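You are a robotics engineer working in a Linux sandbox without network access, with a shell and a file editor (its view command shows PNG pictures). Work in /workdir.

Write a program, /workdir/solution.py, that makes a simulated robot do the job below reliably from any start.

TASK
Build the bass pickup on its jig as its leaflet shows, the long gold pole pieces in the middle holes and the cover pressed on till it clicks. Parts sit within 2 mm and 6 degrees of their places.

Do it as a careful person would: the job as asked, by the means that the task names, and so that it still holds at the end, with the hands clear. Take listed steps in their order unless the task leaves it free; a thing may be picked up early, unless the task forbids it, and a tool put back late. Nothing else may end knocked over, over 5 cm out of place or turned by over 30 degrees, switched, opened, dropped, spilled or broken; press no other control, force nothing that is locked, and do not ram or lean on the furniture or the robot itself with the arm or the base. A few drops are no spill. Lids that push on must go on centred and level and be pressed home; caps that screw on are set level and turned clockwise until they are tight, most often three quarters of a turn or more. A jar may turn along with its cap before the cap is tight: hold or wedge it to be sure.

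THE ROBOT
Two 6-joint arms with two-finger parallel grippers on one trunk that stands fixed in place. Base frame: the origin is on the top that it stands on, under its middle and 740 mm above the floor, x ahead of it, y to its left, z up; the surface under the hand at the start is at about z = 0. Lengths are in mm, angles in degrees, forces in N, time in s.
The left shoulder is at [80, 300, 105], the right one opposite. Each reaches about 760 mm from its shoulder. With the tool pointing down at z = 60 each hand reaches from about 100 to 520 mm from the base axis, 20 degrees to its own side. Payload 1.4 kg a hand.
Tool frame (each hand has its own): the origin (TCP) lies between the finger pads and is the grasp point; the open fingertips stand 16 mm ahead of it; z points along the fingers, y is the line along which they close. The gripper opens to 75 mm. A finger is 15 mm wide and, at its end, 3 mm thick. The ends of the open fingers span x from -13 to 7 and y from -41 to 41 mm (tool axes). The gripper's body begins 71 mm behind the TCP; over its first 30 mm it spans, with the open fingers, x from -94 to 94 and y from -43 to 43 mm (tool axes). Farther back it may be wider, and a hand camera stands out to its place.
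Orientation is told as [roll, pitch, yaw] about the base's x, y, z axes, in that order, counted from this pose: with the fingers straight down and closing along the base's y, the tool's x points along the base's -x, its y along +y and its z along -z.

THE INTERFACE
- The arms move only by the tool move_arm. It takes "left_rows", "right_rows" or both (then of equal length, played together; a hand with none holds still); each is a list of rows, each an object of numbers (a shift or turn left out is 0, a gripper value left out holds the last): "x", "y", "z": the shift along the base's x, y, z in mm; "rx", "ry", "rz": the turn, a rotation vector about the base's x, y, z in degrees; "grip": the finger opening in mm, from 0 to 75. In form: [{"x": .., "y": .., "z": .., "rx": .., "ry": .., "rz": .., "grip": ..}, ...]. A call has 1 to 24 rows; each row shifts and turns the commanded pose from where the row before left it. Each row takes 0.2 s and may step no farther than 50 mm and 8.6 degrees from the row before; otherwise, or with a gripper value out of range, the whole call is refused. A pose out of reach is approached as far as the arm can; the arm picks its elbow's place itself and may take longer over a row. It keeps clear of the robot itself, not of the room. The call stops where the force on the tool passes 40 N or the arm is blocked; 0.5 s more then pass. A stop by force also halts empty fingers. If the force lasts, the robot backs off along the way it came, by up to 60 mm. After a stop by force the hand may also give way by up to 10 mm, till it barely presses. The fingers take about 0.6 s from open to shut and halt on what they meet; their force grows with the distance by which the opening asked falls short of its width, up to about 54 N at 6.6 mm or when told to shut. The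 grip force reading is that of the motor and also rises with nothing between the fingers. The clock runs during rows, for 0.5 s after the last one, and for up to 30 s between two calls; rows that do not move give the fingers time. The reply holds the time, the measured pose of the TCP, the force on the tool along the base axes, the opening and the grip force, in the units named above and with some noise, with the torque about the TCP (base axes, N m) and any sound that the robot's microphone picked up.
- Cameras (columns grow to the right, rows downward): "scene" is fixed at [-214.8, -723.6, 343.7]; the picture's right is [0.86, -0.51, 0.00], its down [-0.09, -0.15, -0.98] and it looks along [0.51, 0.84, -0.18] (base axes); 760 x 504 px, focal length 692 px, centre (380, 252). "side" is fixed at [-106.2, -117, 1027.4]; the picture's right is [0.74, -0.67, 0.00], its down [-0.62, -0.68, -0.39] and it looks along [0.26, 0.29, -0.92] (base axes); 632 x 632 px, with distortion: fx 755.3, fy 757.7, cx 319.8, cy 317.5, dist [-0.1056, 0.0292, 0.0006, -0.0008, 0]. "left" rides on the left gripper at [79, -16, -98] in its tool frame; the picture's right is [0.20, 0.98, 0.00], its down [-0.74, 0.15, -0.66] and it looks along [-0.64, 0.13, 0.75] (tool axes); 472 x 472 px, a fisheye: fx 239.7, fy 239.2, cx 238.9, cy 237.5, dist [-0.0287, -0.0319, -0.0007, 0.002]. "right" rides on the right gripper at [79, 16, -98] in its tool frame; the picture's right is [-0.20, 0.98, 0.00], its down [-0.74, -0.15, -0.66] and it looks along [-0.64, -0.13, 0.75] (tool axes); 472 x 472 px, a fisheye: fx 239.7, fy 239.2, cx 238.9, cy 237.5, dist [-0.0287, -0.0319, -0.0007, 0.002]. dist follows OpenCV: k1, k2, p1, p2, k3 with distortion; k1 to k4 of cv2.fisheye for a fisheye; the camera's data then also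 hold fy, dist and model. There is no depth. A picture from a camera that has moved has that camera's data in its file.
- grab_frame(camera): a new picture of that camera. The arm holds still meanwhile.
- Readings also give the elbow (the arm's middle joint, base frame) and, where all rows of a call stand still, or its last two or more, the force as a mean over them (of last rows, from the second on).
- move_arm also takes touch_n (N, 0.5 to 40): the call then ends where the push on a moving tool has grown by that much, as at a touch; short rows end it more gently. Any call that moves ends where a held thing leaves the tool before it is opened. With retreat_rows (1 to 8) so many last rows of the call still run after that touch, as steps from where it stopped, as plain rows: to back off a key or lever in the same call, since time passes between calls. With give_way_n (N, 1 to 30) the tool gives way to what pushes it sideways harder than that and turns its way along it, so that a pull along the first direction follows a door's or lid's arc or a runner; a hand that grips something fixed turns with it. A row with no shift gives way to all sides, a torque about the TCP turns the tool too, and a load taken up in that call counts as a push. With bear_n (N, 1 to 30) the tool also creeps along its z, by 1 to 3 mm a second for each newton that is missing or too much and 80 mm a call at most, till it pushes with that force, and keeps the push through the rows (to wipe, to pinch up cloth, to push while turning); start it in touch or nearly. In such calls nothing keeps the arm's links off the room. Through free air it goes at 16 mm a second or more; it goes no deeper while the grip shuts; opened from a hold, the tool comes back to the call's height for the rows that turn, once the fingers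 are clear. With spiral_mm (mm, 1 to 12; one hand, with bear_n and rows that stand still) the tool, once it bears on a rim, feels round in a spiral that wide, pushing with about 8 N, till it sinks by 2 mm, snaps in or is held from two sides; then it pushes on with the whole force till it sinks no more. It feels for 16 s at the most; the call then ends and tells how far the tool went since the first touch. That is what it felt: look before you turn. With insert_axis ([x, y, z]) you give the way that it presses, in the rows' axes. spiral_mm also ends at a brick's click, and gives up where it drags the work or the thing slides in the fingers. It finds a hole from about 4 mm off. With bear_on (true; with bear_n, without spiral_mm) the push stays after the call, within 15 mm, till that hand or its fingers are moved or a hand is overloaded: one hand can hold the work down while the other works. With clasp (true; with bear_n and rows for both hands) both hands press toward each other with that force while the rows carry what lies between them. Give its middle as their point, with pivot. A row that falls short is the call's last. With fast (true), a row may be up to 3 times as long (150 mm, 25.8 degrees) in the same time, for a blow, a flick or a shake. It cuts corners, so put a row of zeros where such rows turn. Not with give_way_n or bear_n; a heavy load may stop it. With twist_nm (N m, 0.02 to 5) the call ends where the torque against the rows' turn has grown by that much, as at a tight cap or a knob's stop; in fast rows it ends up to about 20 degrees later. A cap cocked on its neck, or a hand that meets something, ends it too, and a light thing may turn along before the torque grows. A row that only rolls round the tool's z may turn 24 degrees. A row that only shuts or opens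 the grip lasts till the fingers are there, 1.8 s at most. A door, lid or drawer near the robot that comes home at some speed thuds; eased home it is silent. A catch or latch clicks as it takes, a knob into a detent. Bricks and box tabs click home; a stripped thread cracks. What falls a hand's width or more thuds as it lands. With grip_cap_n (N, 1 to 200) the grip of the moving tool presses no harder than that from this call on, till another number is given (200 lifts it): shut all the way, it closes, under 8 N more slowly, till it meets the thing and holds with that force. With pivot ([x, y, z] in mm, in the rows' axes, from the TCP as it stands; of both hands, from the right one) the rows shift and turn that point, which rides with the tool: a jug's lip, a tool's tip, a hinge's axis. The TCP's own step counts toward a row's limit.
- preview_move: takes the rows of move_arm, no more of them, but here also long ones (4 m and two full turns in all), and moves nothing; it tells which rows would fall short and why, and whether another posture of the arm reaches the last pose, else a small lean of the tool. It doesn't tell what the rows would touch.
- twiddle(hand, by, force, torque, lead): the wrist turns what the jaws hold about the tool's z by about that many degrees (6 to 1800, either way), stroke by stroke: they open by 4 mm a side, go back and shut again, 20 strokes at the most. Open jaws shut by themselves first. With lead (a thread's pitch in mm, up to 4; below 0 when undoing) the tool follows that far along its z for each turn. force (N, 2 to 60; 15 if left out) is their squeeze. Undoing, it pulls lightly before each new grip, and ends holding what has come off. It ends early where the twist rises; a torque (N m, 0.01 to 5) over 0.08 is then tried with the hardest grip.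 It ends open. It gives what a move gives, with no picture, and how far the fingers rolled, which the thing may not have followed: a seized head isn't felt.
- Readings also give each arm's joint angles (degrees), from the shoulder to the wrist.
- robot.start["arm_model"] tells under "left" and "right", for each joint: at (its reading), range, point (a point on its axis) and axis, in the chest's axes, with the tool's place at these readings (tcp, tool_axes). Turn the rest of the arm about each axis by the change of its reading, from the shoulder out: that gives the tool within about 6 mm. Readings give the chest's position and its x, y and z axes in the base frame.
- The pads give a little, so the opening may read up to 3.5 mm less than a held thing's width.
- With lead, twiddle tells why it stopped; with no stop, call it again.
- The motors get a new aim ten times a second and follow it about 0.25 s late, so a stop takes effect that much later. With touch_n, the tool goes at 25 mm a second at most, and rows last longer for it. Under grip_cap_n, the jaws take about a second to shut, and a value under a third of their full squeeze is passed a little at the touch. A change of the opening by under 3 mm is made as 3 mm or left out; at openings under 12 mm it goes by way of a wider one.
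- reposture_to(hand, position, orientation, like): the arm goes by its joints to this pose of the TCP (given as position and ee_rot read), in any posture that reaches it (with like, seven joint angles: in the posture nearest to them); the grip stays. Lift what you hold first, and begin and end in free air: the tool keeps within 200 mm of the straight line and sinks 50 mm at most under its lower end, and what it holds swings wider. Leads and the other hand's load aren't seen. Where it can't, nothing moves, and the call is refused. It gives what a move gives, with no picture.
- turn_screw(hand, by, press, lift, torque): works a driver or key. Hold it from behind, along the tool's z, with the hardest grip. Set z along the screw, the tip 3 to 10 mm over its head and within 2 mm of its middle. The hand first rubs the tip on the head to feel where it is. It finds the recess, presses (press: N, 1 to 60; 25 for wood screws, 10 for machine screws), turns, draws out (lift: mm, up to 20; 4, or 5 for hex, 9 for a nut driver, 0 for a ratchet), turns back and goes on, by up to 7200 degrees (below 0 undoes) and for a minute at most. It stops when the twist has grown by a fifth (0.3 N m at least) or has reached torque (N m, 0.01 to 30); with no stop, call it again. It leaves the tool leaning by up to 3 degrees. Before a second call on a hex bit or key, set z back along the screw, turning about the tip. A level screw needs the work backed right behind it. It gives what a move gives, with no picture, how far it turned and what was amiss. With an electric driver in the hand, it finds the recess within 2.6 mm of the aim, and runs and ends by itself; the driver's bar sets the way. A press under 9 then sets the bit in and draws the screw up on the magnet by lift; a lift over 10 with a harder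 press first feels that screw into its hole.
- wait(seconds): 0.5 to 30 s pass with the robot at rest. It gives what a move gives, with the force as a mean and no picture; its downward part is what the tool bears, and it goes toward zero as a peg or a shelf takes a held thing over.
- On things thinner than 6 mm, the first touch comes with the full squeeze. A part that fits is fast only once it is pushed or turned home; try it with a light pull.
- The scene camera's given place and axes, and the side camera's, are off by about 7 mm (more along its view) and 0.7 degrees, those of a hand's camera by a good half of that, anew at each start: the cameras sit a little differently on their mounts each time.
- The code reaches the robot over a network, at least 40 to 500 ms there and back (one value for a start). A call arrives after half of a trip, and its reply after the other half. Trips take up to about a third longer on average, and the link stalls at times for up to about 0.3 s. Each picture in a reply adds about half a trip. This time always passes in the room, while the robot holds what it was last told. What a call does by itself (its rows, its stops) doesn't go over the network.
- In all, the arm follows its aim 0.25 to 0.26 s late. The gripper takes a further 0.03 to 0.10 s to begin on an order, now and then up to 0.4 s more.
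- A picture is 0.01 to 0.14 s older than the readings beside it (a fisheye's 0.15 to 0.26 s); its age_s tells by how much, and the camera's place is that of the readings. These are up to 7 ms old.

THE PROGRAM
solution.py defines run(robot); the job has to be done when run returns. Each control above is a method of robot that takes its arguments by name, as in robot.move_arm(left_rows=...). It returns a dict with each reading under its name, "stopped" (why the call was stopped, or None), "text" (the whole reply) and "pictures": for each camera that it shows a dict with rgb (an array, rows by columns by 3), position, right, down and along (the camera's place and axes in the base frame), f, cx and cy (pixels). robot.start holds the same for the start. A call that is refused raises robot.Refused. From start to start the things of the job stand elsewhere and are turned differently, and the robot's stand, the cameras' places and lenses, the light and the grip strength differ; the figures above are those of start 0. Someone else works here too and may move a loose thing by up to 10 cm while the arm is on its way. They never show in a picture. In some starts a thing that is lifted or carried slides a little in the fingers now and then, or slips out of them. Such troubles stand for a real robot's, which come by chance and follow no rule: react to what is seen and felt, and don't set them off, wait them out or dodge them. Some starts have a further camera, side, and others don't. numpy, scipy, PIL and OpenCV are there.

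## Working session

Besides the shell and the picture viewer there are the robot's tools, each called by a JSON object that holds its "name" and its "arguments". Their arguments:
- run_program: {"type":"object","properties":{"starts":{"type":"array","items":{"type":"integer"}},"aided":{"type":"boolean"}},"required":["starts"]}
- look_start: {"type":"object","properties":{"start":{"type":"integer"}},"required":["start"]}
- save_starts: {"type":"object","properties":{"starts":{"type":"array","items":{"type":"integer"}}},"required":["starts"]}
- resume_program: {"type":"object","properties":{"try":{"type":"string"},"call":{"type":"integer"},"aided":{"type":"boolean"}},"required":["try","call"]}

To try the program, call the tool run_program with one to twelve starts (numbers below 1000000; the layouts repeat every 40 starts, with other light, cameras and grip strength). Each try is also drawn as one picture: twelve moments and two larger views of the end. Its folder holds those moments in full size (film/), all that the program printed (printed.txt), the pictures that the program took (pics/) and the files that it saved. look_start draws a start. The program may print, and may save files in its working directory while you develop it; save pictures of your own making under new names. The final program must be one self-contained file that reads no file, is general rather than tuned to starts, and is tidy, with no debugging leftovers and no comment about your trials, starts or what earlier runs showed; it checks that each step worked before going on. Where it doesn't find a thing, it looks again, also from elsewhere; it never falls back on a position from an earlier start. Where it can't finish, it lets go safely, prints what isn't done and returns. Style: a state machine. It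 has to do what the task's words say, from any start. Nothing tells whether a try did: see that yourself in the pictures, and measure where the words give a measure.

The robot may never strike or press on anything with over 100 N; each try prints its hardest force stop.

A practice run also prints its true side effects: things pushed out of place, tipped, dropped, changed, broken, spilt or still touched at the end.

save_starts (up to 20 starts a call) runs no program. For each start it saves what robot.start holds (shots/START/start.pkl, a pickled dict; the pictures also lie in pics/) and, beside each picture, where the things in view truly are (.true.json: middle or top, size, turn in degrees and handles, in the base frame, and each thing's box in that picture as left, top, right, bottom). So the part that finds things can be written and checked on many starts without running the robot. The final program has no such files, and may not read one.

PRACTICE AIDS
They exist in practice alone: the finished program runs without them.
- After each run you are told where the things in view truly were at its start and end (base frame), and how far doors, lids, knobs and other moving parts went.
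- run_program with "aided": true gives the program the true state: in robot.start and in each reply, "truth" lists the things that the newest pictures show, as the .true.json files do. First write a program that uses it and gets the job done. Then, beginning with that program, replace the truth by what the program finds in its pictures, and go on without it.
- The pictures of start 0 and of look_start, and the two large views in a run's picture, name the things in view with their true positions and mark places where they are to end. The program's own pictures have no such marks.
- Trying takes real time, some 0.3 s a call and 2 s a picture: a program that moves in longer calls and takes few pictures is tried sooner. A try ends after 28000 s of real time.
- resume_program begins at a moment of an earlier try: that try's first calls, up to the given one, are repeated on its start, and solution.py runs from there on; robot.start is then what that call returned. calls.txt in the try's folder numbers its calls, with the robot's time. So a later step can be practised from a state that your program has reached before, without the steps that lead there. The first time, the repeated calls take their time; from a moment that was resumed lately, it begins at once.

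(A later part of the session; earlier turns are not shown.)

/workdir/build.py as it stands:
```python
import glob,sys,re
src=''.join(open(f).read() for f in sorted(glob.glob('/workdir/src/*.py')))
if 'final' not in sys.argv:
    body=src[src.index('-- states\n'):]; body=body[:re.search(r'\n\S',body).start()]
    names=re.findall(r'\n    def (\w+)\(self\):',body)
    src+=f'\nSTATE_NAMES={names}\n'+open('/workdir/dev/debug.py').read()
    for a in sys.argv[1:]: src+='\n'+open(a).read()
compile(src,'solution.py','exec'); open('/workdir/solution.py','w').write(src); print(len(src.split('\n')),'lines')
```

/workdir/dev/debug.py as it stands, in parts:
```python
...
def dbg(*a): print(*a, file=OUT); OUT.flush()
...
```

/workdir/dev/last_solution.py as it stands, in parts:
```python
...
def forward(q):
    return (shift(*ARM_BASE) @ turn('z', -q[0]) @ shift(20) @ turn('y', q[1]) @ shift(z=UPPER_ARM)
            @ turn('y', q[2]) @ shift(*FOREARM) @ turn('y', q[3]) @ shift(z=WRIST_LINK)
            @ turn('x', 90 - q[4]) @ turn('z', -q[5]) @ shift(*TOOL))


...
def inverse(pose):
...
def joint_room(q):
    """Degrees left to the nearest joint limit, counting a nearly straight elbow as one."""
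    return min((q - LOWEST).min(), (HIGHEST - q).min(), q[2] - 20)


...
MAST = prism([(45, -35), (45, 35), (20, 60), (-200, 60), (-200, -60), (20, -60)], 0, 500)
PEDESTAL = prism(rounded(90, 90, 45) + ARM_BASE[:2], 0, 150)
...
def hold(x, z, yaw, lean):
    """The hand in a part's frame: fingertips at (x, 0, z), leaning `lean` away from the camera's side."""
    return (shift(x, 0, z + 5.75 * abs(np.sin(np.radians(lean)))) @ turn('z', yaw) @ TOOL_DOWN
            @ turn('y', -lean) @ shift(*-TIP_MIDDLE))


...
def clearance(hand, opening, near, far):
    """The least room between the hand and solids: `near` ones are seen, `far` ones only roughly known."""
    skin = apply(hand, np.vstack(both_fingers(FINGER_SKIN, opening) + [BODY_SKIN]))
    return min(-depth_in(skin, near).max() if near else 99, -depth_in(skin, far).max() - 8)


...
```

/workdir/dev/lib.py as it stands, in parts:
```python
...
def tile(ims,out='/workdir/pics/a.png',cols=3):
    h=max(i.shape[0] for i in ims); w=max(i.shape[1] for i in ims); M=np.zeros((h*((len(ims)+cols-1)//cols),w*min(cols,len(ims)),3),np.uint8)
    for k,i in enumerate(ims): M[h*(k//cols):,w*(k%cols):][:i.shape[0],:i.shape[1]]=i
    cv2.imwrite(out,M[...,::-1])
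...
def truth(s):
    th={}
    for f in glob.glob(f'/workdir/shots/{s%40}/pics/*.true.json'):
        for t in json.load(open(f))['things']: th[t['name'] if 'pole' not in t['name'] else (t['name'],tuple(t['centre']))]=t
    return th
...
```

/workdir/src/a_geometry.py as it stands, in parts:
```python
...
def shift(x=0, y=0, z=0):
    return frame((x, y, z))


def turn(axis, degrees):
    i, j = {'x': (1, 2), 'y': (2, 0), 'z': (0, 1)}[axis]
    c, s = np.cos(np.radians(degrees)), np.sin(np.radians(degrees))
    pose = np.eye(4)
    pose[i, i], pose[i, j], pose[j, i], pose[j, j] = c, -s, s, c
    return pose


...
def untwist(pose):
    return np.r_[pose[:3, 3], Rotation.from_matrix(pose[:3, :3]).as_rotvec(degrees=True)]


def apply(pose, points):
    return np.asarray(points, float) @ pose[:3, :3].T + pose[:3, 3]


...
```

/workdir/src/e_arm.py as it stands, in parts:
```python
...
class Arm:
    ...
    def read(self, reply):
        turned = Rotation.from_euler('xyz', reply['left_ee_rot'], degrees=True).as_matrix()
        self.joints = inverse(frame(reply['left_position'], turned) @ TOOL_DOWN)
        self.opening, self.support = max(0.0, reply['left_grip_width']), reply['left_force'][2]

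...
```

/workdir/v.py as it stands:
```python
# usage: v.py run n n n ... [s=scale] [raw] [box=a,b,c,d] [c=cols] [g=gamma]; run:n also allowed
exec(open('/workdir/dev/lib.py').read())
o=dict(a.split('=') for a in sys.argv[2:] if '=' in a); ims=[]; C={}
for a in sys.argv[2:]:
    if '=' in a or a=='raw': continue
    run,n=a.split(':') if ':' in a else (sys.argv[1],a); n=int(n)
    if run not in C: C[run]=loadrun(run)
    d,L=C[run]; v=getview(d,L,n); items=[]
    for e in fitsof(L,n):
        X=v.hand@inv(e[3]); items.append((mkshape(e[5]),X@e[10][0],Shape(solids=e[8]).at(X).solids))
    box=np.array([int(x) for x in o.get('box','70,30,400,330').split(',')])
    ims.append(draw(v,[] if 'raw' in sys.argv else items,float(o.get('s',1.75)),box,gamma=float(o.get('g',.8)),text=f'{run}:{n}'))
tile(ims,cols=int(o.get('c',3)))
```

```bash
cd /workdir && echo == 8; grep -n RETRY runs/016_start8/log.txt | head -2; awk '/STATE search 2/{f=1} f{print; n++} n>48{exit}' runs/016_start8/log.txt | sed -E 's/ +/ /g; s/\[ /[/g; s/\.00//g' | cut -c1-170; echo == 9; awk '/STATE insert 11/{f=1} f{print}' runs/016_start9/log.txt | sed -E 's/ off \[.*//; s/ +/ /g; s/\[ /[/g; s/\.00//g' | grep -v sight_jig | cut -c1-150
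```

```text
== 8
203:RETRY 2 the fingers did not get over the black coil
238:RETRY 2 the fingers did not get over the black coil
STATE search 2 off [0.03 0.18 -0.69 -1.37 0.68 -2.41]
STATE inspect 2 off [0.03 0.18 -0.69 -1.37 0.68 -2.41]
 #67 t149 move n16 [67.2, 156.0, 106.8] F [3.1, 0.2, 4.8] g 74.5 0.0 
 arrive q [86 -22 126 73 89 2] miss [-0.14 0.08 -0.50 0.13 0.41 -0.25]
 detect@68 black coil [69.46 150.49 1.46 -0.18 -0 93.33] sup 0.88 col 1 seen 1 d208
 detect@68 cover [380.31 141.66 -0.93 0.27 0.29 83.54] sup 0.95 col 1 seen 1 d391
STATE approach 2 off [0.03 0.13 -0.59 -1.38 0.73 -2.45]
 >plan_grasp best (38.8, array([8, 0, 25.50, 180, 0, -0]))
 #69 t152 move n13 [63.2, 167.1, 72.4] F [-2.4, 0.2, 3.3] g 35.5 0.0 left hand out of reach, approached as far as the arm can: row 5 (row 5: the arm would meet the robot'
 arrive q [86 -17 137 62 89 2] miss [-0.43 -2.55 -3.67 4.93 -0.99 -0.40]
 fit@70 sight_source d [1.09 0.23 0.48 0.22 -0.16 0.29] sup 0.80 col 1 seen 1
 >approach error [1.72 1.76 32.39 -0.98 1.51 -0.28]
 #71 t153 move n9 [63.2, 166.2, 72.0] F [-2.7, -0.7, 3.3] g 35.5 0.0 left hand out of reach, approached as far as the arm can: row 1 (row 1: the arm would meet the robot'
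 arrive q [86 -17 139 60 89 2] miss [-0.47 -3.38 -5.56 7.15 -1.09 -0.93]
 fit@72 sight_source d [-0.52 0.14 0.06 0.28 -0.10 -0.12] sup 0.81 col 1 seen 1
 >approach error [2.21 1.90 31.93 -0.79 1.90 -0.37]
 #73 t155 move n9 [63.2, 166.3, 71.9] F [-2.5, -0.6, 3.2] g 35.5 0.1 left hand out of reach, approached as far as the arm can: row 1 (row 1: the arm would meet the robot'
 arrive q [86 -16 138 60 89 2] miss [-0.23 -3.66 -5.35 7.12 -0.81 -0.57]
 fit@74 sight_source d [0.01 -0 0.06 -0.08 0 0.06] sup 0.88 col 1 seen 1
 >approach error [2.12 1.83 31.77 -0.87 1.90 -0.43]
 #75 t157 move n9 [61.9, 164.6, 71.3] F [-3.2, 0.0, 3.0] g 35.5 0.0 left hand out of reach, approached as far as the arm can: row 3 (row 3: the arm would meet the robot's
 arrive q [86 -16 138 60 89 2] miss [-1.03 -3.57 -5.27 6.66 -2.19 -1.54]
 fit@76 sight_source d [0.21 0.12 0.08 0.20 -0.10 0.05] sup 0.85 col 1 seen 1
 >approach error [4.04 3.79 30.86 -1.94 2.34 -0.61]
 #77 t159 move n9 [59.7, 163.7, 71.7] F [-0.6, -0.8, 2.5] g 35.5 0.1 left hand out of reach, approached as far as the arm can: row 5 (row 5: the arm would meet the robot'
 arrive q [86 -16 138 60 89 2] miss [-2.11 -3.61 -5.25 6.53 -4.30 -3.18]
 fit@78 sight_source d [-0.12 0.32 0.03 0.11 -0.04 0.04] sup 0.87 col 1 seen 1
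 >approach error [4.81 6.80 30.73 -4.07 2.61 -1.20]
 #79 t162 move n9 [57.8, 163.6, 71.9] F [-0.1, -2.3, 0.9] g 35.5 0.1 left hand out of reach, approached as far as the arm can: row 5 (row 5: the arm would meet the robot'
 arrive q [86 -16 138 60 89 2] miss [-2.51 -3.64 -5.20 6.56 -5.39 -3.92]
 fit@80 sight_source d [0.16 -0.30 0.05 0.14 0.16 -0.08] sup 0.83 col 0.99 seen 1
 >approach error [5.14 9.66 30.43 -5.11 2.46 -1.45]
 #81 t164 move n9 [57.7, 162.5, 72.5] F [-3.2, -2.3, 1.2] g 35.5 0.1 left hand out of reach, approached as far as the arm can: row 4 (row 4: the arm would meet the robot'
 arrive q [86 -16 138 60 89 2] miss [-2.42 -3.69 -5.35 6.44 -5.47 -3.65]
RETRY 2 the fingers did not get over the black coil
STATE inspect 2 off [0.04 -0.01 -0.18 -1.66 0.85 -2.50]
 #82 t166 move n6 [59.5, 156.8, 119.0] F [-2.7, -0.9, -4.4] g 35.5 0.0 
 #83 t169 move n11 [60.0, 153.9, 129.8] F [2.6, 0.4, 3.0] g 74.5 0.2 
 arrive q [86 -22 126 73 89 3] miss [-2.38 -1.78 -4.37 2.92 -4.90 -3.84]
 detect@84 black coil [69.90 152.04 -0.27 -0.01 -0.14 93.23] sup 0.97 col 1 seen 1 d226
 detect@84 cover [378.44 143.12 -0.06 0.47 -0.44 84.93] sup 0.94 col 1 seen 0.93 d396
STATE approach 2 off [0.04 -0.03 -0.20 -1.72 0.90 -2.54]
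 >plan_grasp best (38.6, array([-2, 0, 25.50, 180, 0, -0]))
 #85 t173 move n13 [64.9, 156.8, 57.5] F [2.2, 0.9, 3.5] g 35.5 0.0 left hand out of reach, approached as far as the arm can: row 11 (row 11: the arm would meet the robot
 arrive q [86 -15 135 62 89 2] miss [-0.57 -1.08 -0.74 1.02 -0.83 -0.65]
 fit@86 sight_source d [0.15 0.40 0.28 -0.15 0.13 -0.16] sup 0.79 col 1 seen 1
 >approach error [1.10 0.10 17.71 -1.02 0.72 0.08]
 #87 t174 move n9 [64.8, 156.3, 57.0] F [2.2, 0.0, 3.9] g 35.5 0.1 left hand out of reach, approached as far as the arm can: row 1 (row 1: the arm would meet the robot's 
 arrive q [87 -14 137 59 89 2] miss [-0.93 -1.79 -2.94 3.92 -1.04 -0.74]
== 9
STATE insert 11
 #322 t674 move n11 [251.5, 89.5, 57.9] F [0.9, 0.8, 6.0] g 51.5 54.2 
 fit@323 sight_held d [0 -0.05 0.07 -0.22 -0.04 0.03] sup 0.93 col 1 seen 0.90
 >insert error [-0.55 0.65 1.37 -0.55 0.35 1.33]
STATE release 11
 #324 t676 move n4 [251.7, 89.4, 57.5] F [1.1, -0.5, 9.5] g 51.5 53.6 
 #325 t678 move n4 [251.7, 89.4, 57.1] F [2.0, -2.3, 13.2] g 51.5 53.4 
 #326 t679 move n4 [251.3, 89.3, 56.3] F [1.2, -1.7, 17.7] g 51.5 53.4 
 #327 t681 move n4 [251.4, 89.7, 56.0] F [1.9, -3.4, 21.7] g 51.5 53.8 
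 #328 t683 move n4 [250.2, 90.4, 53.9] F [2.0, -3.2, 23.9] g 51.5 53.3 heard: snap
 #329 t685 move n6 [251.1, 89.6, 56.6] F [-2.2, 3.0, 5.9] g 51.5 54.3 
 #330 t686 move n2 [250.5, 90.5, 52.0] F [-0.8, 1.6, 1.3] g 61.6 0.0 
STATE check 11
 #331 t689 move n8 [250.3, 92.3, 90.6] F [0.1, -0.8, -4.3] g 61.6 0.1 
 #332 t690 move n2 [250.2, 92.2, 90.9] F [0.5, -0.6, -3.8] g 74.5 0.0 
 fit@333 <genexpr> d [-0.20 -0.04 1.08 1.14 0.65 -0.20] sup 0.82 col 1 seen 1
 fit@333 <genexpr> d [-0.29 -0.09 -3.70 1.02 0.71 -0.19] sup 0.83 col 1 seen 1
 >check error [-0.28 0.05 1.85 -0.29 -0.23 0.74]
RETRY 11 the cover did not go down
STATE press 11
 #334 t694 move n13 [251.2, 105.1, 88.1] F [1.4, 0.8, 3.8] g 0.0 41.3 
 arrive q [50 3 109 63 87 -38] miss [0.06 -0.06 -0.03 -0.04 0.07 0.08]
 #336 t698 move n11 [251.8, 106.3, 77.3] F [1.0, 1.1, 3.5] g 0.0 41.8 
 arrive q [49 4 111 60 87 -38] miss [-0.23 0.01 -0.01 0.22 -0.16 -0.34]
 #338 t701 move n6 [250.7, 107.1, 68.0] F [0.6, 0.8, 5.8] g 0.0 41.3 
 #339 t702 move n2 [250.7, 107.1, 67.9] F [0.4, 0.3, 7.7] g 0.0 40.9 
STATE check 11
 #340 t704 move n6 [250.7, 108.4, 90.6] F [0.9, 0.0, -3.8] g 0.0 41.6 
 #341 t706 move n2 [250.2, 108.8, 91.0] F [0.6, -0.4, -3.5] g 74.9 0.2 
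 fit@342 <genexpr> d [-0.39 -0.10 1.04 0.94 0.77 -0.17] sup 0.83 col 1 seen 1
 fit@342 <genexpr> d [-0.54 -0.14 -3.72 0.86 0.84 -0.16] sup 0.82 col 1 seen 1
 >check error [-0.39 0.03 1.65 -0.39 -0.23 0.44]
RETRY 11 the cover did not go down
STATE press 11
 #343 t710 move n13 [249.8, 107.9, 86.5] F [2.5, -0.4, 3.8] g 0.0 40.8 
 arrive q [49 3 109 63 87 -38] miss [0.24 -0.03 0.34 -0.01 0.29 0.24]
 #345 t714 move n12 [251.9, 106.6, 77.2] F [0.6, 1.3, 4.2] g 0.0 41.9 
 arrive q [49 4 111 60 87 -38] miss [-0.11 -0.08 0.10 -0.10 -0.09 -0.06]
 #347 t717 move n6 [252.5, 106.0, 68.3] F [0.3, 0.7, 4.8] g 0.0 41.5 
 #348 t718 move n2 [252.5, 106.0, 68.2] F [0.7, 0.8, 5.8] g 0.0 41.3 
STATE check 11
 #349 t720 move n6 [252.7, 106.3, 93.0] F [0.4, 0.8, -4.2] g 0.0 41.7 
 #350 t722 move n2 [252.6, 106.4, 93.4] F [1.7, -0.6, -4.0] g 74.9 0.1 
 fit@351 <genexpr> d [-0.50 -0.06 1.16 0.72 0.49 -0.28] sup 0.83 col 1 seen 1
 fit@351 <genexpr> d [-0.66 -0.10 -3.57 0.64 0.59 -0.29] sup 0.82 col 1 seen 1
 >check error [-0.50 0.16 1.55 -0.50 -0.27 0.77]
STATE finish 12
 #352 t725 move n7 [253.4, 106.1, 170.2] F [1.2, 1.8, -3.9] g 74.9 0.0 
```

```bash
cd /workdir && grep -m2 -o "left hand out of reach.*" runs/016_start14/log.txt | cut -c1-400; grep -o "left hand out of reach.*" runs/016_start*/log.txt | sed -E 's/row [0-9]+/row/g' | sort | uniq -c | cut -c1-250; python v.py 016_start6 13 15 17 raw box=60,40,420,400 s=1.6; cp pics/a.png pics/b.png; ls runs/016_start6/film
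```

```text
left hand out of reach, approached as far as the arm can: row 5 (row 5: the arm would meet the robot's body; short by 4.0 mm and 1.0 degrees)
left hand out of reach, approached as far as the arm can: row 7 (row 7: the arm would meet the robot's body; short by 4.0 mm and 1.0 degrees)
     19 runs/016_start14/log.txt:left hand out of reach, approached as far as the arm can: row (row: the arm would meet the robot's body; short by 3.0 mm and 1.0 degrees)
     26 runs/016_start14/log.txt:left hand out of reach, approached as far as the arm can: row (row: the arm would meet the robot's body; short by 4.0 mm and 1.0 degrees)
      1 runs/016_start2/log.txt:left hand out of reach, approached as far as the arm can: row (row: joint 4 at its end (1 is at the shoulder); short by 9.0 mm and 4.0 degrees)
      2 runs/016_start8/log.txt:left hand out of reach, approached as far as the arm can: row (row: the arm would meet the robot's body; short by 15.0 mm and 2.0 degrees)
      8 runs/016_start8/log.txt:left hand out of reach, approached as far as the arm can: row (row: the arm would meet the robot's body; short by 3.0 mm and 1.0 degrees)
      1 runs/016_start8/log.txt:left hand out of reach, approached as far as the arm can: row (row: the arm would meet the robot's body; short by 4.0 mm and 0.0 degrees)
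     41 runs/016_start8/log.txt:left hand out of reach, approached as far as the arm can: row (row: the arm would meet the robot's body; short by 4.0 mm and 1.0 degrees)
      5 runs/016_start8/log.txt:left hand out of reach, approached as far as the arm can: row (row: the arm would meet the robot's body; short by 4.0 mm and 2.0 degrees)
      4 runs/016_start8/log.txt:left hand out of reach, approached as far as the arm can: row (row: the arm would meet the robot's body; short by 4.0 mm and 3.0 degrees)
      4 runs/016_start8/log.txt:left hand out of reach, approached as far as the arm can: row (row: the arm would meet the robot's body; short by 5.0 mm and 2.0 degrees)
      3 runs/016_start8/log.txt:left hand out of reach, approached as far as the arm can: row (row: the arm would meet the robot's body; short by 5.0 mm and 3.0 degrees)
      1 runs/016_start8/log.txt:left hand out of reach, approached as far as the arm can: row (row: the arm would meet the robot's body; short by 6.0 mm and 1.0 degrees)
      1 runs/016_start8/log.txt:left hand out of reach, approached as far as the arm can: row (row: the arm would meet the robot's body; short by 6.0 mm and 2.0 degrees)
00_0s.png
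01_7s.png
02_7s.png
03_16s.png
04_23s.png
05_32s.png
06_32s.png
07_39s.png
08_46s.png
09_52s.png
10_52s.png
11_56s.png
```

View /workdir/pics/b.png

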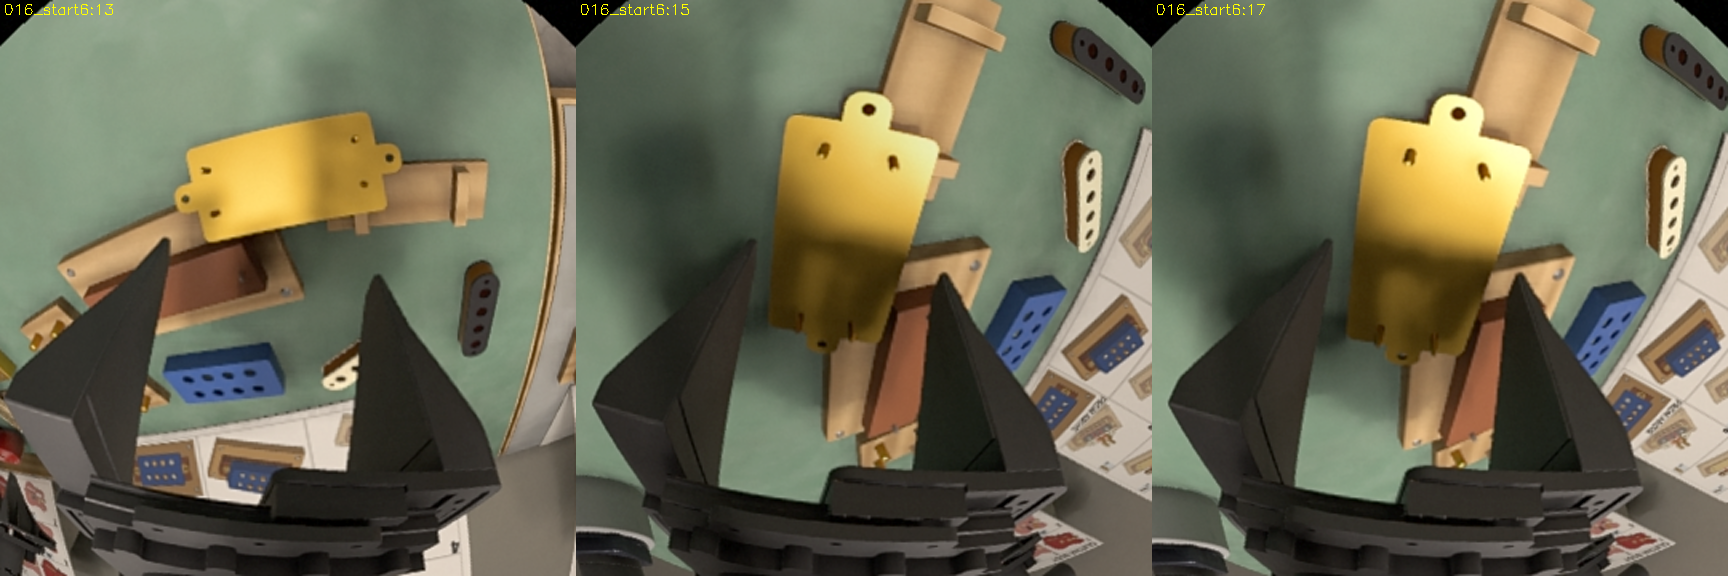

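```bash
cd /workdir && cat > dev/t23.py <<'EOF'
exec(open('/workdir/dev/lib.py').read())
for s in range(40):
    t=truth(s); p=t.get('brass baseplate'); 
    near=[(k.split()[0],int(norm(np.array(t[k]['centre'][:2])-(60,300))),t[k]['centre'][:2]) for k in ('brass baseplate','black coil','cream coil','blue pickup cover') if k in t]
    print(s,p and p['centre'],p and p['size'],[(k,*map(int,c)) for k,d,c in near if d<185])
print(p)
EOF
python dev/t23.py
cat > dev/h_probe.py <<'EOF'
def hook(job, spy):
    def go():
        r = spy.r; rng = np.random.default_rng(int(r.start['left_position'][0]*10)); out = []
        q0 = job.arm.joints; h0 = forward(q0)
        def row(a, b): return dict(zip(('x','y','z','rx','ry','rz'), np.r_[(b-a)[:3,3], untwist(b @ inv(a))[3:]].tolist()))
        for i in range(400):
            while True:
                head = rng.uniform(-110, 150); rad = rng.uniform(110, 230)
                g = shift(60, 300) @ turn('z', head) @ shift(rad) @ turn('z', rng.uniform(-115, 115)) @ turn('x', rng.normal(0, 5)) @ hold(0, rng.uniform(0, 25), 0, rng.uniform(-20, 35))
                q = inverse(g)
                if joint_room(q) > 2: break
            mid = np.array([q[0], 0, 90, 85, 90, q[5]]); m0 = np.array([q0[0] + (q[0]-q0[0])/2, 0, 90, 85, 90, 0])
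            poses = [h0, forward(m0), forward(mid), shift(z=60) @ g, g]
            o = r.preview_move(left_rows=[row(a, b) for a, b in zip(poses, poses[1:])])
            out.append((g, o['text']))
            if i < 4: dbg({k: v for k, v in o.items() if k != 'pictures'})
        pickle.dump(out, open('probe.pkl', 'wb'))
    job.run = go
EOF
python build.py dev/h_probe.py
```

```text
0 [267.0, 250.0, 17.0] [124.0, 54.0, 14.0] [('black', -38, 326)]
1 [212.0, 317.0, 17.0] [124.0, 54.0, 14.0] [('brass', 212, 317)]
2 [55.0, 483.0, 22.0] [124.0, 54.0, 14.0] [('brass', 55, 483)]
3 [380.0, 224.0, 23.0] [124.0, 54.0, 14.0] [('black', 134, 138)]
4 [351.0, 55.0, 25.0] [124.0, 54.0, 14.0] [('black', 155, 224)]
5 [417.0, 74.0, 26.0] [124.0, 54.0, 14.0] [('black', 112, 149)]
6 [213.0, 208.0, 20.0] [124.0, 54.0, 14.0] [('brass', 213, 208)]
7 [153.0, 459.0, 22.0] [124.0, 54.0, 14.0] [('brass', 153, 459)]
8 [385.0, 226.0, 17.0] [124.0, 54.0, 14.0] [('black', 62, 150)]
9 [131.0, 126.0, 23.0] [124.0, 54.0, 14.0] [('black', 157, 161)]
10 [407.0, 104.0, 26.0] [124.0, 54.0, 14.0] []
11 [374.0, 367.0, 17.0] [124.0, 54.0, 14.0] [('black', 136, 158)]
12 [380.0, 278.0, 22.0] [124.0, 54.0, 14.0] [('black', 87, 153)]
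13 [176.0, 175.0, 7.0] [124.0, 54.0, 14.0] [('brass', 176, 175), ('cream', 113, 424)]
14 [191.0, 186.0, 16.0] [124.0, 54.0, 14.0] [('brass', 191, 186)]
15 [203.0, 321.0, 19.0] [124.0, 54.0, 14.0] [('brass', 203, 321)]
16 [214.0, 321.0, 11.0] [124.0, 54.0, 14.0] [('brass', 214, 321)]
17 [158.0, 106.0, 19.0] [124.0, 54.0, 14.0] [('black', 155, 301), ('cream', 168, 151)]
18 [274.0, 219.0, 23.0] [124.0, 54.0, 14.0] [('cream', 52, 138)]
19 [417.0, 342.0, 16.0] [124.0, 54.0, 14.0] []
20 [379.0, 293.0, 23.0] [124.0, 54.0, 14.0] [('cream', 86, 132)]
21 [370.0, 349.0, 22.0] [124.0, 54.0, 14.0] []
22 [364.0, 394.0, 20.0] [124.0, 54.0, 14.0] []
23 [188.0, 501.0, 19.0] [124.0, 54.0, 14.0] [('black', 148, 424)]
24 [158.0, 132.0, 15.0] [124.0, 54.0, 14.0] [('cream', 150, 206)]
25 [347.0, 344.0, 7.0] [124.0, 54.0, 14.0] [('cream', 144, 187)]
26 [349.0, 340.0, 7.0] [124.0, 54.0, 14.0] []
27 [387.0, 293.0, 7.0] [124.0, 54.0, 14.0] [('cream', 120, 133)]
28 [313.0, 186.0, 18.0] [124.0, 54.0, 14.0] []
29 [223.0, 338.0, 7.0] [124.0, 54.0, 14.0] [('brass', 223, 338), ('cream', -61, 319)]
30 [372.0, 304.0, 7.0] [124.0, 54.0, 14.0] [('black', 141, 183), ('cream', 147, 291)]
31 [368.0, 147.0, 17.0] [124.0, 54.0, 14.0] [('black', 154, 173)]
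32 [365.0, 67.0, 26.0] [124.0, 54.0, 14.0] []
33 [280.0, 326.0, 18.0] [124.0, 54.0, 14.0] []
34 [87.0, 124.0, 23.0] [124.0, 54.0, 14.0] [('brass', 87, 124), ('cream', 94, 146)]
35 [312.0, 220.0, 7.0] [124.0, 54.0, 14.0] [('black', 122, 168)]
36 [176.0, 403.0, 19.0] [124.0, 54.0, 14.0] [('brass', 176, 403)]
37 [312.0, 350.0, 7.0] [124.0, 54.0, 14.0] []
38 [274.0, 270.0, 22.0] [124.0, 54.0, 14.0] []
39 [274.0, 436.0, 7.0] [124.0, 54.0, 14.0] [('black', -52, 303), ('cream', 32, 155)]
{'name': 'brass baseplate', 'centre': [274.0, 436.0, 7.0], 'size': [124.0, 54.0, 14.0], 'yaw': -18.0, 'tilt': 0, 'foot_top_z': [0.0, 15.0], 'box': [331, 119, 425, 221]}
1358 lines
```

{"name": "run_program", "arguments": {"starts": [8,14]}}

```text
start 8: the program ran to its end; ended at 122 s after 400 calls; force stops 0; side effects: none; picture: runs/017_start8/film.png
truly, at the start (base frame, mm): brass baseplate middle [385.0, 226.0, 17.0], turned -46.0 degrees; black coil middle [62.0, 150.0, 8.0], turned 93.0 degrees; cream coil middle [154.0, 107.0, 8.0], turned 18.0 degrees; short silver pole piece middle [285.0, -76.0, 16.0], turned -65.0 degrees; long gold pole piece middle [339.0, -4.0, 17.0], turned -65.0 degrees; long gold pole piece middle [231.0, -55.0, 17.0], turned -65.0 degrees; short silver pole piece middle [321.0, -59.0, 16.0], turned -65.0 degrees; short silver pole piece middle [303.0, -21.0, 16.0], turned -65.0 degrees; long gold pole piece middle [249.0, -93.0, 17.0], turned -65.0 degrees; long gold pole piece middle [357.0, -42.0, 17.0], turned -65.0 degrees; short silver pole piece middle [267.0, -38.0, 16.0], turned -65.0 degrees; blue pickup cover middle [372.0, 137.0, 9.0], turned -97.0 degrees; cream pickup ring middle [385.0, -292.0, 18.0],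 turned -90.0 degrees; ribbed parts board middle [430.0, -250.0, 7.0], turned -90.0 degrees; cream pickup ring middle [385.0, -208.0, 18.0], turned -90.0 degrees; white pickguard middle [481.0, -248.0, 16.0], turned -90.0 degrees
truly, at the end (base frame, mm): brass baseplate middle [385.0, 226.0, 17.0], turned -46.0 degrees; black coil middle [62.0, 150.0, 8.0], turned 93.0 degrees; cream coil middle [154.0, 107.0, 8.0], turned 18.0 degrees; short silver pole piece middle [285.0, -76.0, 16.0], turned -65.0 degrees; long gold pole piece middle [339.0, -4.0, 17.0], turned -65.0 degrees; long gold pole piece middle [231.0, -55.0, 17.0], turned -65.0 degrees; short silver pole piece middle [321.0, -59.0, 16.0], turned -65.0 degrees; short silver pole piece middle [303.0, -21.0, 16.0], turned -65.0 degrees; long gold pole piece middle [249.0, -93.0, 17.0], turned -65.0 degrees; long gold pole piece middle [357.0, -42.0, 17.0], turned -65.0 degrees; short silver pole piece middle [267.0, -38.0, 16.0], turned -65.0 degrees; blue pickup cover middle [372.0, 137.0, 9.0], turned -97.0 degrees; cream pickup ring middle [385.0, -292.0, 18.0], turned -90.0 degrees; ribbed parts board middle [430.0, -250.0, 7.0], turned -90.0 degrees; cream pickup ring middle [385.0, -208.0, 18.0], turned -90.0 degrees; white pickguard middle [481.0, -248.0, 16.0], turned -90.0 degrees
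built 0 calls 0 sim 0 real 112 click False []

start 14: the program ran to its end; ended at 93 s after 400 calls; force stops 0; side effects: none; picture: runs/017_start14/film.png
truly, at the start (base frame, mm): brass baseplate middle [191.0, 186.0, 16.0], turned 113.0 degrees; black coil middle [292.0, 286.0, 8.0], turned -103.0 degrees; cream coil middle [382.0, 304.0, 8.0], turned 9.0 degrees; short silver pole piece middle [282.0, -69.0, 16.0], turned -66.0 degrees; long gold pole piece middle [339.0, 2.0, 17.0], turned -66.0 degrees; long gold pole piece middle [229.0, -47.0, 17.0], turned -66.0 degrees; short silver pole piece middle [319.0, -53.0, 16.0], turned -66.0 degrees; short silver pole piece middle [302.0, -14.0, 16.0], turned -66.0 degrees; long gold pole piece middle [246.0, -85.0, 17.0], turned -66.0 degrees; long gold pole piece middle [356.0, -36.0, 17.0], turned -66.0 degrees; short silver pole piece middle [265.0, -30.0, 16.0], turned -66.0 degrees; blue pickup cover middle [377.0, 162.0, 9.0], turned 0.0 degrees; cream pickup ring middle [385.0, -292.0, 18.0], turned -90.0 degrees; ribbed parts board middle [430.0, -250.0, 7.0], turned -90.0 degrees; cream pickup ring middle [385.0, -208.0, 18.0], turned -90.0 degrees; white pickguard middle [481.0, -248.0, 16.0], turned -90.0 degrees
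truly, at the end (base frame, mm): brass baseplate middle [191.0, 186.0, 16.0], turned 113.0 degrees; black coil middle [292.0, 286.0, 8.0], turned -103.0 degrees; cream coil middle [382.0, 304.0, 8.0], turned 9.0 degrees; short silver pole piece middle [282.0, -69.0, 16.0], turned -66.0 degrees; long gold pole piece middle [339.0, 2.0, 17.0], turned -66.0 degrees; long gold pole piece middle [229.0, -47.0, 17.0], turned -66.0 degrees; short silver pole piece middle [319.0, -53.0, 16.0], turned -66.0 degrees; short silver pole piece middle [302.0, -14.0, 16.0], turned -66.0 degrees; long gold pole piece middle [246.0, -85.0, 17.0], turned -66.0 degrees; long gold pole piece middle [356.0, -36.0, 17.0], turned -66.0 degrees; short silver pole piece middle [265.0, -30.0, 16.0], turned -66.0 degrees; blue pickup cover middle [377.0, 162.0, 9.0], turned 0.0 degrees; cream pickup ring middle [385.0, -292.0, 18.0], turned -90.0 degrees; ribbed parts board middle [430.0, -250.0, 7.0], turned -90.0 degrees; cream pickup ring middle [385.0, -208.0, 18.0], turned -90.0 degrees; white pickguard middle [481.0, -248.0, 16.0], turned -90.0 degrees
built 0 calls 0 sim 0 real 95 click False []
```

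```bash
cd /workdir && cut -c1-900 runs/017_start8/log.txt; cat > dev/t24.py <<'EOF'
exec(open('/workdir/dev/lib.py').read())
import re,collections
print([(s,truth(s)['brass baseplate']['tilt'],truth(s)['brass baseplate']['foot_top_z'][0]) for s in range(40)])
P=sum((pickle.load(open(f'/workdir/runs/017_start{s}/probe.pkl','rb')) for s in (8,14)),[])
C=collections.Counter(re.sub(r'[\d.]+','N',t)[:260] for g,t in P)
for k,n in C.most_common(8): print(n,k)
EOF
python dev/t24.py
```

```text
{'stopped': None, 'text': "left hand would fall short: row 4 (row 4: the arm would meet the robot's body; short by 55.0 mm and 0.0 degrees; no clear posture reaches the last pose from here)", 'left hand would fall short': "row 4 (row 4: the arm would meet the robot's body; short by 55.0 mm and 0.0 degrees; no clear posture reaches the last pose from here)"}
{'stopped': None, 'text': "left hand would fall short: row 4 (row 4: the arm would meet the robot's body; short by 57.0 mm and 0.0 degrees; no clear posture reaches the last pose from here; it does with the tool turned by [-18.0, -24.0, -3.0] degrees about the base axes)", 'left hand would fall short': "row 4 (row 4: the arm would meet the robot's body; short by 57.0 mm and 0.0 degrees; no clear posture reaches the last pose from here; it does with the tool turned by [-18.0, -24.0, -3.0] degrees about the base axes)"}
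{'stopped': None, 'text': 'every row is in reach', 'every row is in reach': ''}
{'stopped': None, 'text': 'every row is in reach', 'every row is in reach': ''}
[(0, 22, 0.0), (1, 13, -1.0), (2, 16, -3.0), (3, 0, 16.0), (4, 20, 3.0), (5, 0, 19.0), (6, 26, 0.0), (7, 14, -1.0), (8, 12, -2.0), (9, 16, -3.0), (10, 0, 19.0), (11, 12, -2.0), (12, 15, -3.0), (13, 0, 0.0), (14, 12, -1.0), (15, 14, -2.0), (16, 3, 0.0), (17, 15, -2.0), (18, 1, 14.0), (19, 10, -2.0), (20, 0, 16.0), (21, 21, -2.0), (22, 24, -1.0), (23, 12, -3.0), (24, 8, 0.0), (25, 0, 0.0), (26, 0, 0.0), (27, 0, 0.0), (28, 26, 0.0), (29, 0, 0.0), (30, 0, 0.0), (31, 10, -1.0), (32, 0, 19.0), (33, 11, -2.0), (34, 0, 16.0), (35, 0, 0.0), (36, 13, -3.0), (37, 0, 0.0), (38, 15, -3.0), (39, 0, 0.0)]
523 every row is in reach
50 left hand would fall short: row N (row N: the arm would meet the robot's body; short by N mm and N degrees; no clear posture reaches the last pose from here)
30 left hand would fall short: row N, N (row N: the arm would meet the robot's body; short by N mm and N degrees; no clear posture reaches the last pose from here)
24 left hand would fall short: row N (row N: the arm would meet the robot's body; short by N mm and N degrees; no clear posture reaches the last pose from here; it does with the tool turned by [-N, N, -N] degrees about the base axes)
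20 left hand would fall short: row N (row N: the arm would meet the robot's body; short by N mm and N degrees; no clear posture reaches the last pose from here; it does with the tool turned by [-N, -N, -N] degrees about the base axes)
18 left hand would fall short: row N, N, N (row N: the arm would meet the robot's body; short by N mm and N degrees; no clear posture reaches the last pose from here)
16 left hand would fall short: row N (row N: the arm would meet the robot's body; short by N mm and N degrees; no clear posture reaches the last pose from here; it does with the tool turned by [-N, N, N] degrees about the base axes)
12 left hand would fall short: row N (row N: the arm would meet the robot's body; short by N mm and N degrees; no clear posture reaches the last pose from here; it does with the tool turned by [N, N, -N] degrees about the base axes)
```

```bash
cd /workdir && cat > dev/t25.py <<'EOF'
exec(open('/workdir/dev/lib.py').read())
import re,collections
import matplotlib; matplotlib.use('Agg'); import matplotlib.pyplot as plt
EOF
python dev/t25.py 2>&1 | tail -1; cat > dev/t25.py <<'EOF'
exec(open('/workdir/dev/lib.py').read())
import re,collections
P=sum((pickle.load(open(f'/workdir/runs/017_start{s}/probe.pkl','rb')) for s in (8,14)),[])
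ok=[g for g,t in P if t.startswith('every')]; bd=[]; other=collections.Counter(); bad=[]
for g,t in P:
    m=re.match(r"left hand would fall short: row 4 \(row 4: the arm would meet the robot's body; short by ([\d.]+) mm",t)
    if m: bd.append(shift(z=float(m[1]))@g); bad.append(g)
    elif not t.startswith('every'):
        other[re.sub(r'short by.*','',t)[28:]]+=1
        if "robot's body" in t: bad.append(g)
print(len(ok),len(bd),len(bad),other)
im=np.full((900,1800,3),255,np.uint8)
def pt(p,o): return (int(o+450-(p[1]-250)*1.5),int(500-(p[0]-60)*1.5))
for o,loc in ((0,(79,-16,-98)),(900,(0,0,0))):
    cv2.circle(im,pt((60,300),o),4,(0,0,0),-1); cv2.circle(im,pt((0,0),o),4,(0,0,0),-1); cv2.circle(im,pt((60,300),o),150,(0,0,0),1)
    for G,c in ((ok,(0,160,0)),(bad,(255,0,0)),(bd,(0,0,255))):
        for g in G: cv2.circle(im,pt(apply(g,loc),o),3,c,-1)
tile([im],cols=1)
pickle.dump((ok,bad,bd),open('/tmp/probe.pkl','wb'))
EOF
python dev/t25.py
```

```text
ModuleNotFoundError: No module named 'matplotlib'
523 146 273 Counter({"row 3, 4 (row 3: the arm would meet the robot's body; ": 74, "row 2, 3, 4 (row 2: the arm would meet the robot's body; ": 44, "row 2, 4 (row 2: the arm would meet the robot's body; ": 4, "row 2 (row 2: the arm would meet the robot's body; ": 3, 'row 2, 3, 4 (row 2: joint 4 at its end (1 is at the shoulder); ': 2, "row 2, 3 (row 2: the arm would meet the robot's body; ": 2, 'row 3, 4 (row 3: joint 4 at its end (1 is at the shoulder); ': 1, 'row 3 (row 3: joint 4 at its end (1 is at the shoulder); ': 1})
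```

View /workdir/pics/a.png

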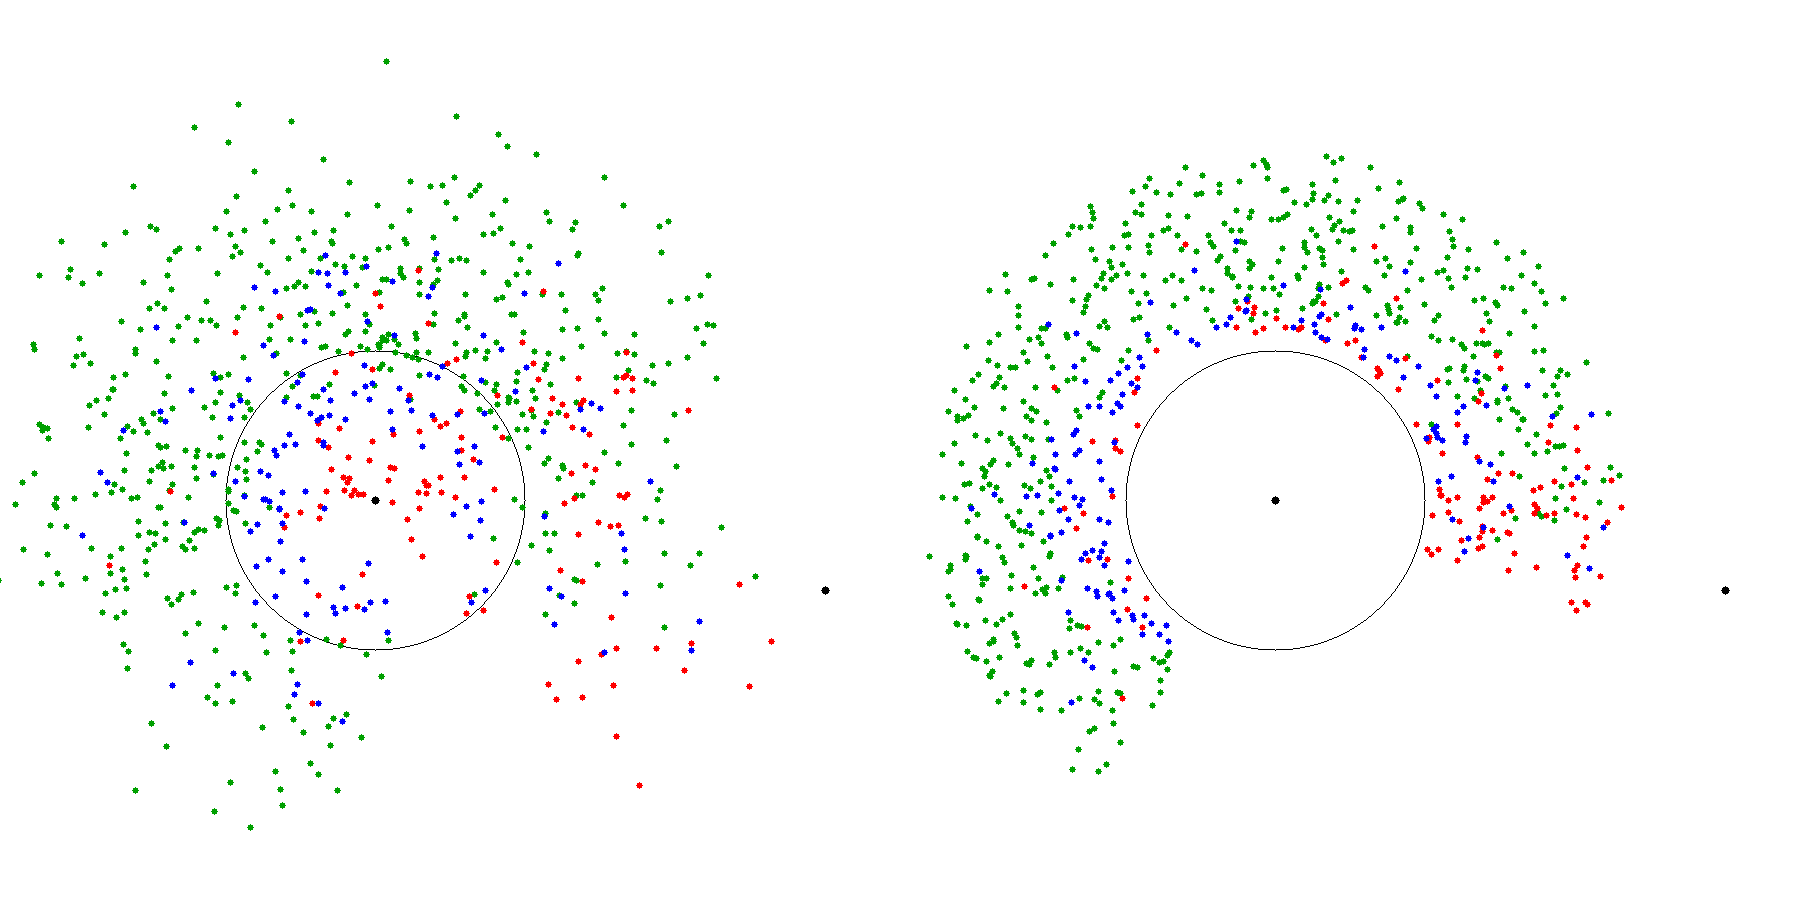

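```bash
cd /workdir && cat > dev/t26.py <<'EOF'
exec(open('/workdir/dev/lib.py').read())
import re
from scipy.optimize import least_squares
P=sum((pickle.load(open(f'/workdir/runs/017_start{s}/probe.pkl','rb')) for s in (8,14)),[])
ok=[];bd=[];bad=[]
for g,t in P:
    m=re.match(r"left hand would fall short: row 4 \(row 4: the arm would meet the robot's body; short by ([\d.]+) mm",t)
    if t.startswith('every'): ok+=[g,shift(z=60)@g,shift(z=30)@g]
    elif m: bd.append(shift(z=float(m[1]))@g)
    elif t.startswith("left hand would fall short: row 3, 4 (row 3: the arm would meet"): bad.append(g)
ok,bd,bad=map(np.array,(ok,bd,bad))
def box(p,c,h):
    d=np.abs(p-c)-h; return norm(np.maximum(d,0),axis=-1)+np.minimum(d.max(-1),0)
K=5
def gap(x,G,parts=False):
    S=x[:4*K].reshape(K,4); p=np.einsum('nij,kj->nki',G[:,:3,:3],S[:,:3])+G[:,None,:3,3]; y=x[4*K:]
    a=box(p,np.array([y[0],300,0]),np.abs(y[1:4]))-S[:,3]; b=box(p,np.array([y[4],0,0]),np.abs(y[5:8]))-S[:,3]
    A=np.concatenate([a,b],1)
    return A if parts else A.min(1)
def res(x): return np.r_[gap(x,bd)-1.5,np.minimum(gap(x,ok),0),np.maximum(gap(x,bad),0),0.01*(x-x0)]
rng=np.random.default_rng(0); best=None
for i in range(14):
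    x0=np.r_[79,-16,-110,50, -70,0,-85,40, 0,0,-110,60, -44,0,-166,50, -44,0,-240,50, 60,20,20,80, 0,30,30,400.]+rng.normal(0,10,4*K+8)
    r=least_squares(res,x0,loss='soft_l1',f_scale=2,max_nfev=150)
    if best is None or r.cost<best.cost: best=r
x=best.x; print(best.cost); print(x[:4*K].reshape(K,4),x[4*K:])
print(np.percentile(gap(x,bd),[0,5,25,50,75,95,100]),np.sort(gap(x,ok))[:12],np.sort(gap(x,bad))[-8:]); print(np.bincount(gap(x,bd,True).argmin(1),minlength=2*K),np.bincount(gap(x,bad,True).argmin(1),minlength=2*K))
EOF
python dev/t26.py
```

```text
1533.740531584705
[[  91.25  -23.16  -83.25   69.44]
 [ -84.44  -45.86  -81.57   96.10]
 [ -23.22    1.08  -37.19  127.39]
 [ -43.76   -0.95 -177.32   53.91]
 [ -34.43   -1.14 -235.82   46.24]] [ 60.91   0.00   6.43  90.95 -56.89   0.00   4.84 396.60]
[-19.32  -8.26  -2.74   2.00   7.28  19.92  29.14] [-4.63 -4.63 -4.63 -3.75 -3.49 -1.88 -0.89 -0.89 -0.55 -0.32 -0.32 -0.32] [-8.29 -5.43 -4.56 -4.40  0.04  0.14  2.78 16.28]
[ 48   2  88   0   0   1   5   2   0   0] [ 41   0  28   0   0   1   3   1   0   0]
```

```bash
cd /workdir && cat >> dev/t26.py <<'EOF'
EOF
cat > dev/t27.py <<'EOF'
src=open('/workdir/dev/t26.py').read(); exec(src[:src.index('def box')])
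from scipy.optimize import least_squares
def box(p,c,h):
    d=np.abs(p-c)-h; return norm(np.maximum(d,0),axis=-1)+np.minimum(d.max(-1),0)
def pts(b): return np.array(list(itertools.product(*[np.linspace(b[2*i],b[2*i+1],4) for i in range(3)])))
def gap(x,G,parts=False):
    S=np.vstack([pts(x[0:6]),pts(x[6:12]),pts(x[12:18])]); p=np.einsum('nij,kj->nki',G[:,:3,:3],S)+G[:,None,:3,3]; y=x[18:]
    a=box(p,np.array([y[0],300,0]),np.abs(y[1:4]))-y[8]; b=box(p,np.array([y[4],0,0]),np.abs(y[5:8]))-y[8]
    A=np.concatenate([a,b],1)
    return A.reshape(len(G),6,-1).min(2) if parts else A.min(1)
okn=ok[gap(np.r_[-94,16,-50,50,-130,-71, 60,100,-40,10,-120,-75, -70,10,-35,35,-250,-130, 60,40,40,100, 0,30,30,400,10.],ok)<60]
def res(x): return np.r_[gap(x,bd)-1.5,np.minimum(gap(x,okn),0),np.maximum(gap(x,bad),0),0.03*(x-x0)]
rng=np.random.default_rng(0); best=None
for i in range(4):
    x0=np.r_[-94,16,-50,50,-130,-71, 60,100,-40,10,-120,-75, -70,10,-35,35,-250,-130, 60,40,40,100, 0,30,30,400,20.]+rng.normal(0,5,27)
    r=least_squares(res,x0,loss='soft_l1',f_scale=2,max_nfev=60)
    if best is None or r.cost<best.cost: best=r
x=best.x; print(best.cost); print(x[:18].reshape(3,6),x[18:])
print(np.percentile(gap(x,bd),[0,5,25,50,75,95,100]),np.sort(gap(x,ok))[:12],np.sort(gap(x,bad))[-8:]); print(np.bincount(gap(x,bd,True).argmin(1),minlength=6))
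c=lambda G:np.array([clearance(g,30,[],[MAST,PEDESTAL]) for g in G])
print(np.percentile(c(bd),[0,5,25,50,75,95,100]),np.percentile(c(ok),[0,1,5,25]))
EOF
time python dev/t27.py
```

```text
1259.5370957278417
[[-101.78   27.58  -82.94   82.07 -131.96  -40.37]
 [ 103.52  103.55  -40.34   -8.68 -138.48  -49.61]
 [ -74.35   11.25  -30.19   36.37 -253.10 -136.71]] [ 63.25  44.90  64.47 132.23 -12.41  20.31  40.60 396.43 -15.18]
[-12.91  -8.31  -1.95   1.91   6.31  15.60  31.69] [-8.87 -6.23 -3.36 -2.38 -2.29 -2.29 -2.29 -2.21 -2.21 -2.05 -1.88 -1.66] [-7.46 -6.07 -3.73 -2.71  0.83  1.26  1.58  2.03]
[ 95  45   0   6   0   0]
[-35.65 -20.81  -7.78   3.63  23.00  37.18  55.72] [-52.67 -13.07   1.98  30.68]
real	4m5.955s
user	3m59.810s
sys	0m22.947s
```

```bash
cd /workdir && ls shots/8/pics shots/39/pics; python - <<'EOF'
import cv2,glob,numpy as np
ims=[]
for s in (8,39,0,29):
    for c in ('scene','side'):
        f=glob.glob(f'/workdir/shots/{s}/pics/*_{c}.png')
        if f: im=cv2.imread(f[0]); im=cv2.resize(im,(int(im.shape[1]*480/im.shape[0]),480)); cv2.putText(im,f'{s} {c}',(5,20),0,.7,(0,255,255),2); ims.append(im)
rows=[];cur=[]
for im in ims:
    if sum(i.shape[1] for i in cur)+im.shape[1]>1800: rows.append(cur);cur=[]
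    cur.append(im)
rows.append(cur)
M=np.zeros((480*len(rows),1800,3),np.uint8)
for k,r in enumerate(rows): a=np.hstack(r); M[480*k:480*k+480,:a.shape[1]]=a
cv2.imwrite('/workdir/pics/a.png',M[:960])
EOF
```

```text
shots/39/pics:
000_left.json
000_left.png
000_left.true.json
000_right.json
000_right.png
000_right.true.json
000_scene.json
000_scene.png
000_scene.true.json
000_side.json
000_side.png
000_side.true.json

shots/8/pics:
000_left.json
000_left.png
000_left.true.json
000_right.json
000_right.png
000_right.true.json
000_scene.json
000_scene.png
000_scene.true.json
000_side.json
000_side.png
000_side.true.json
```

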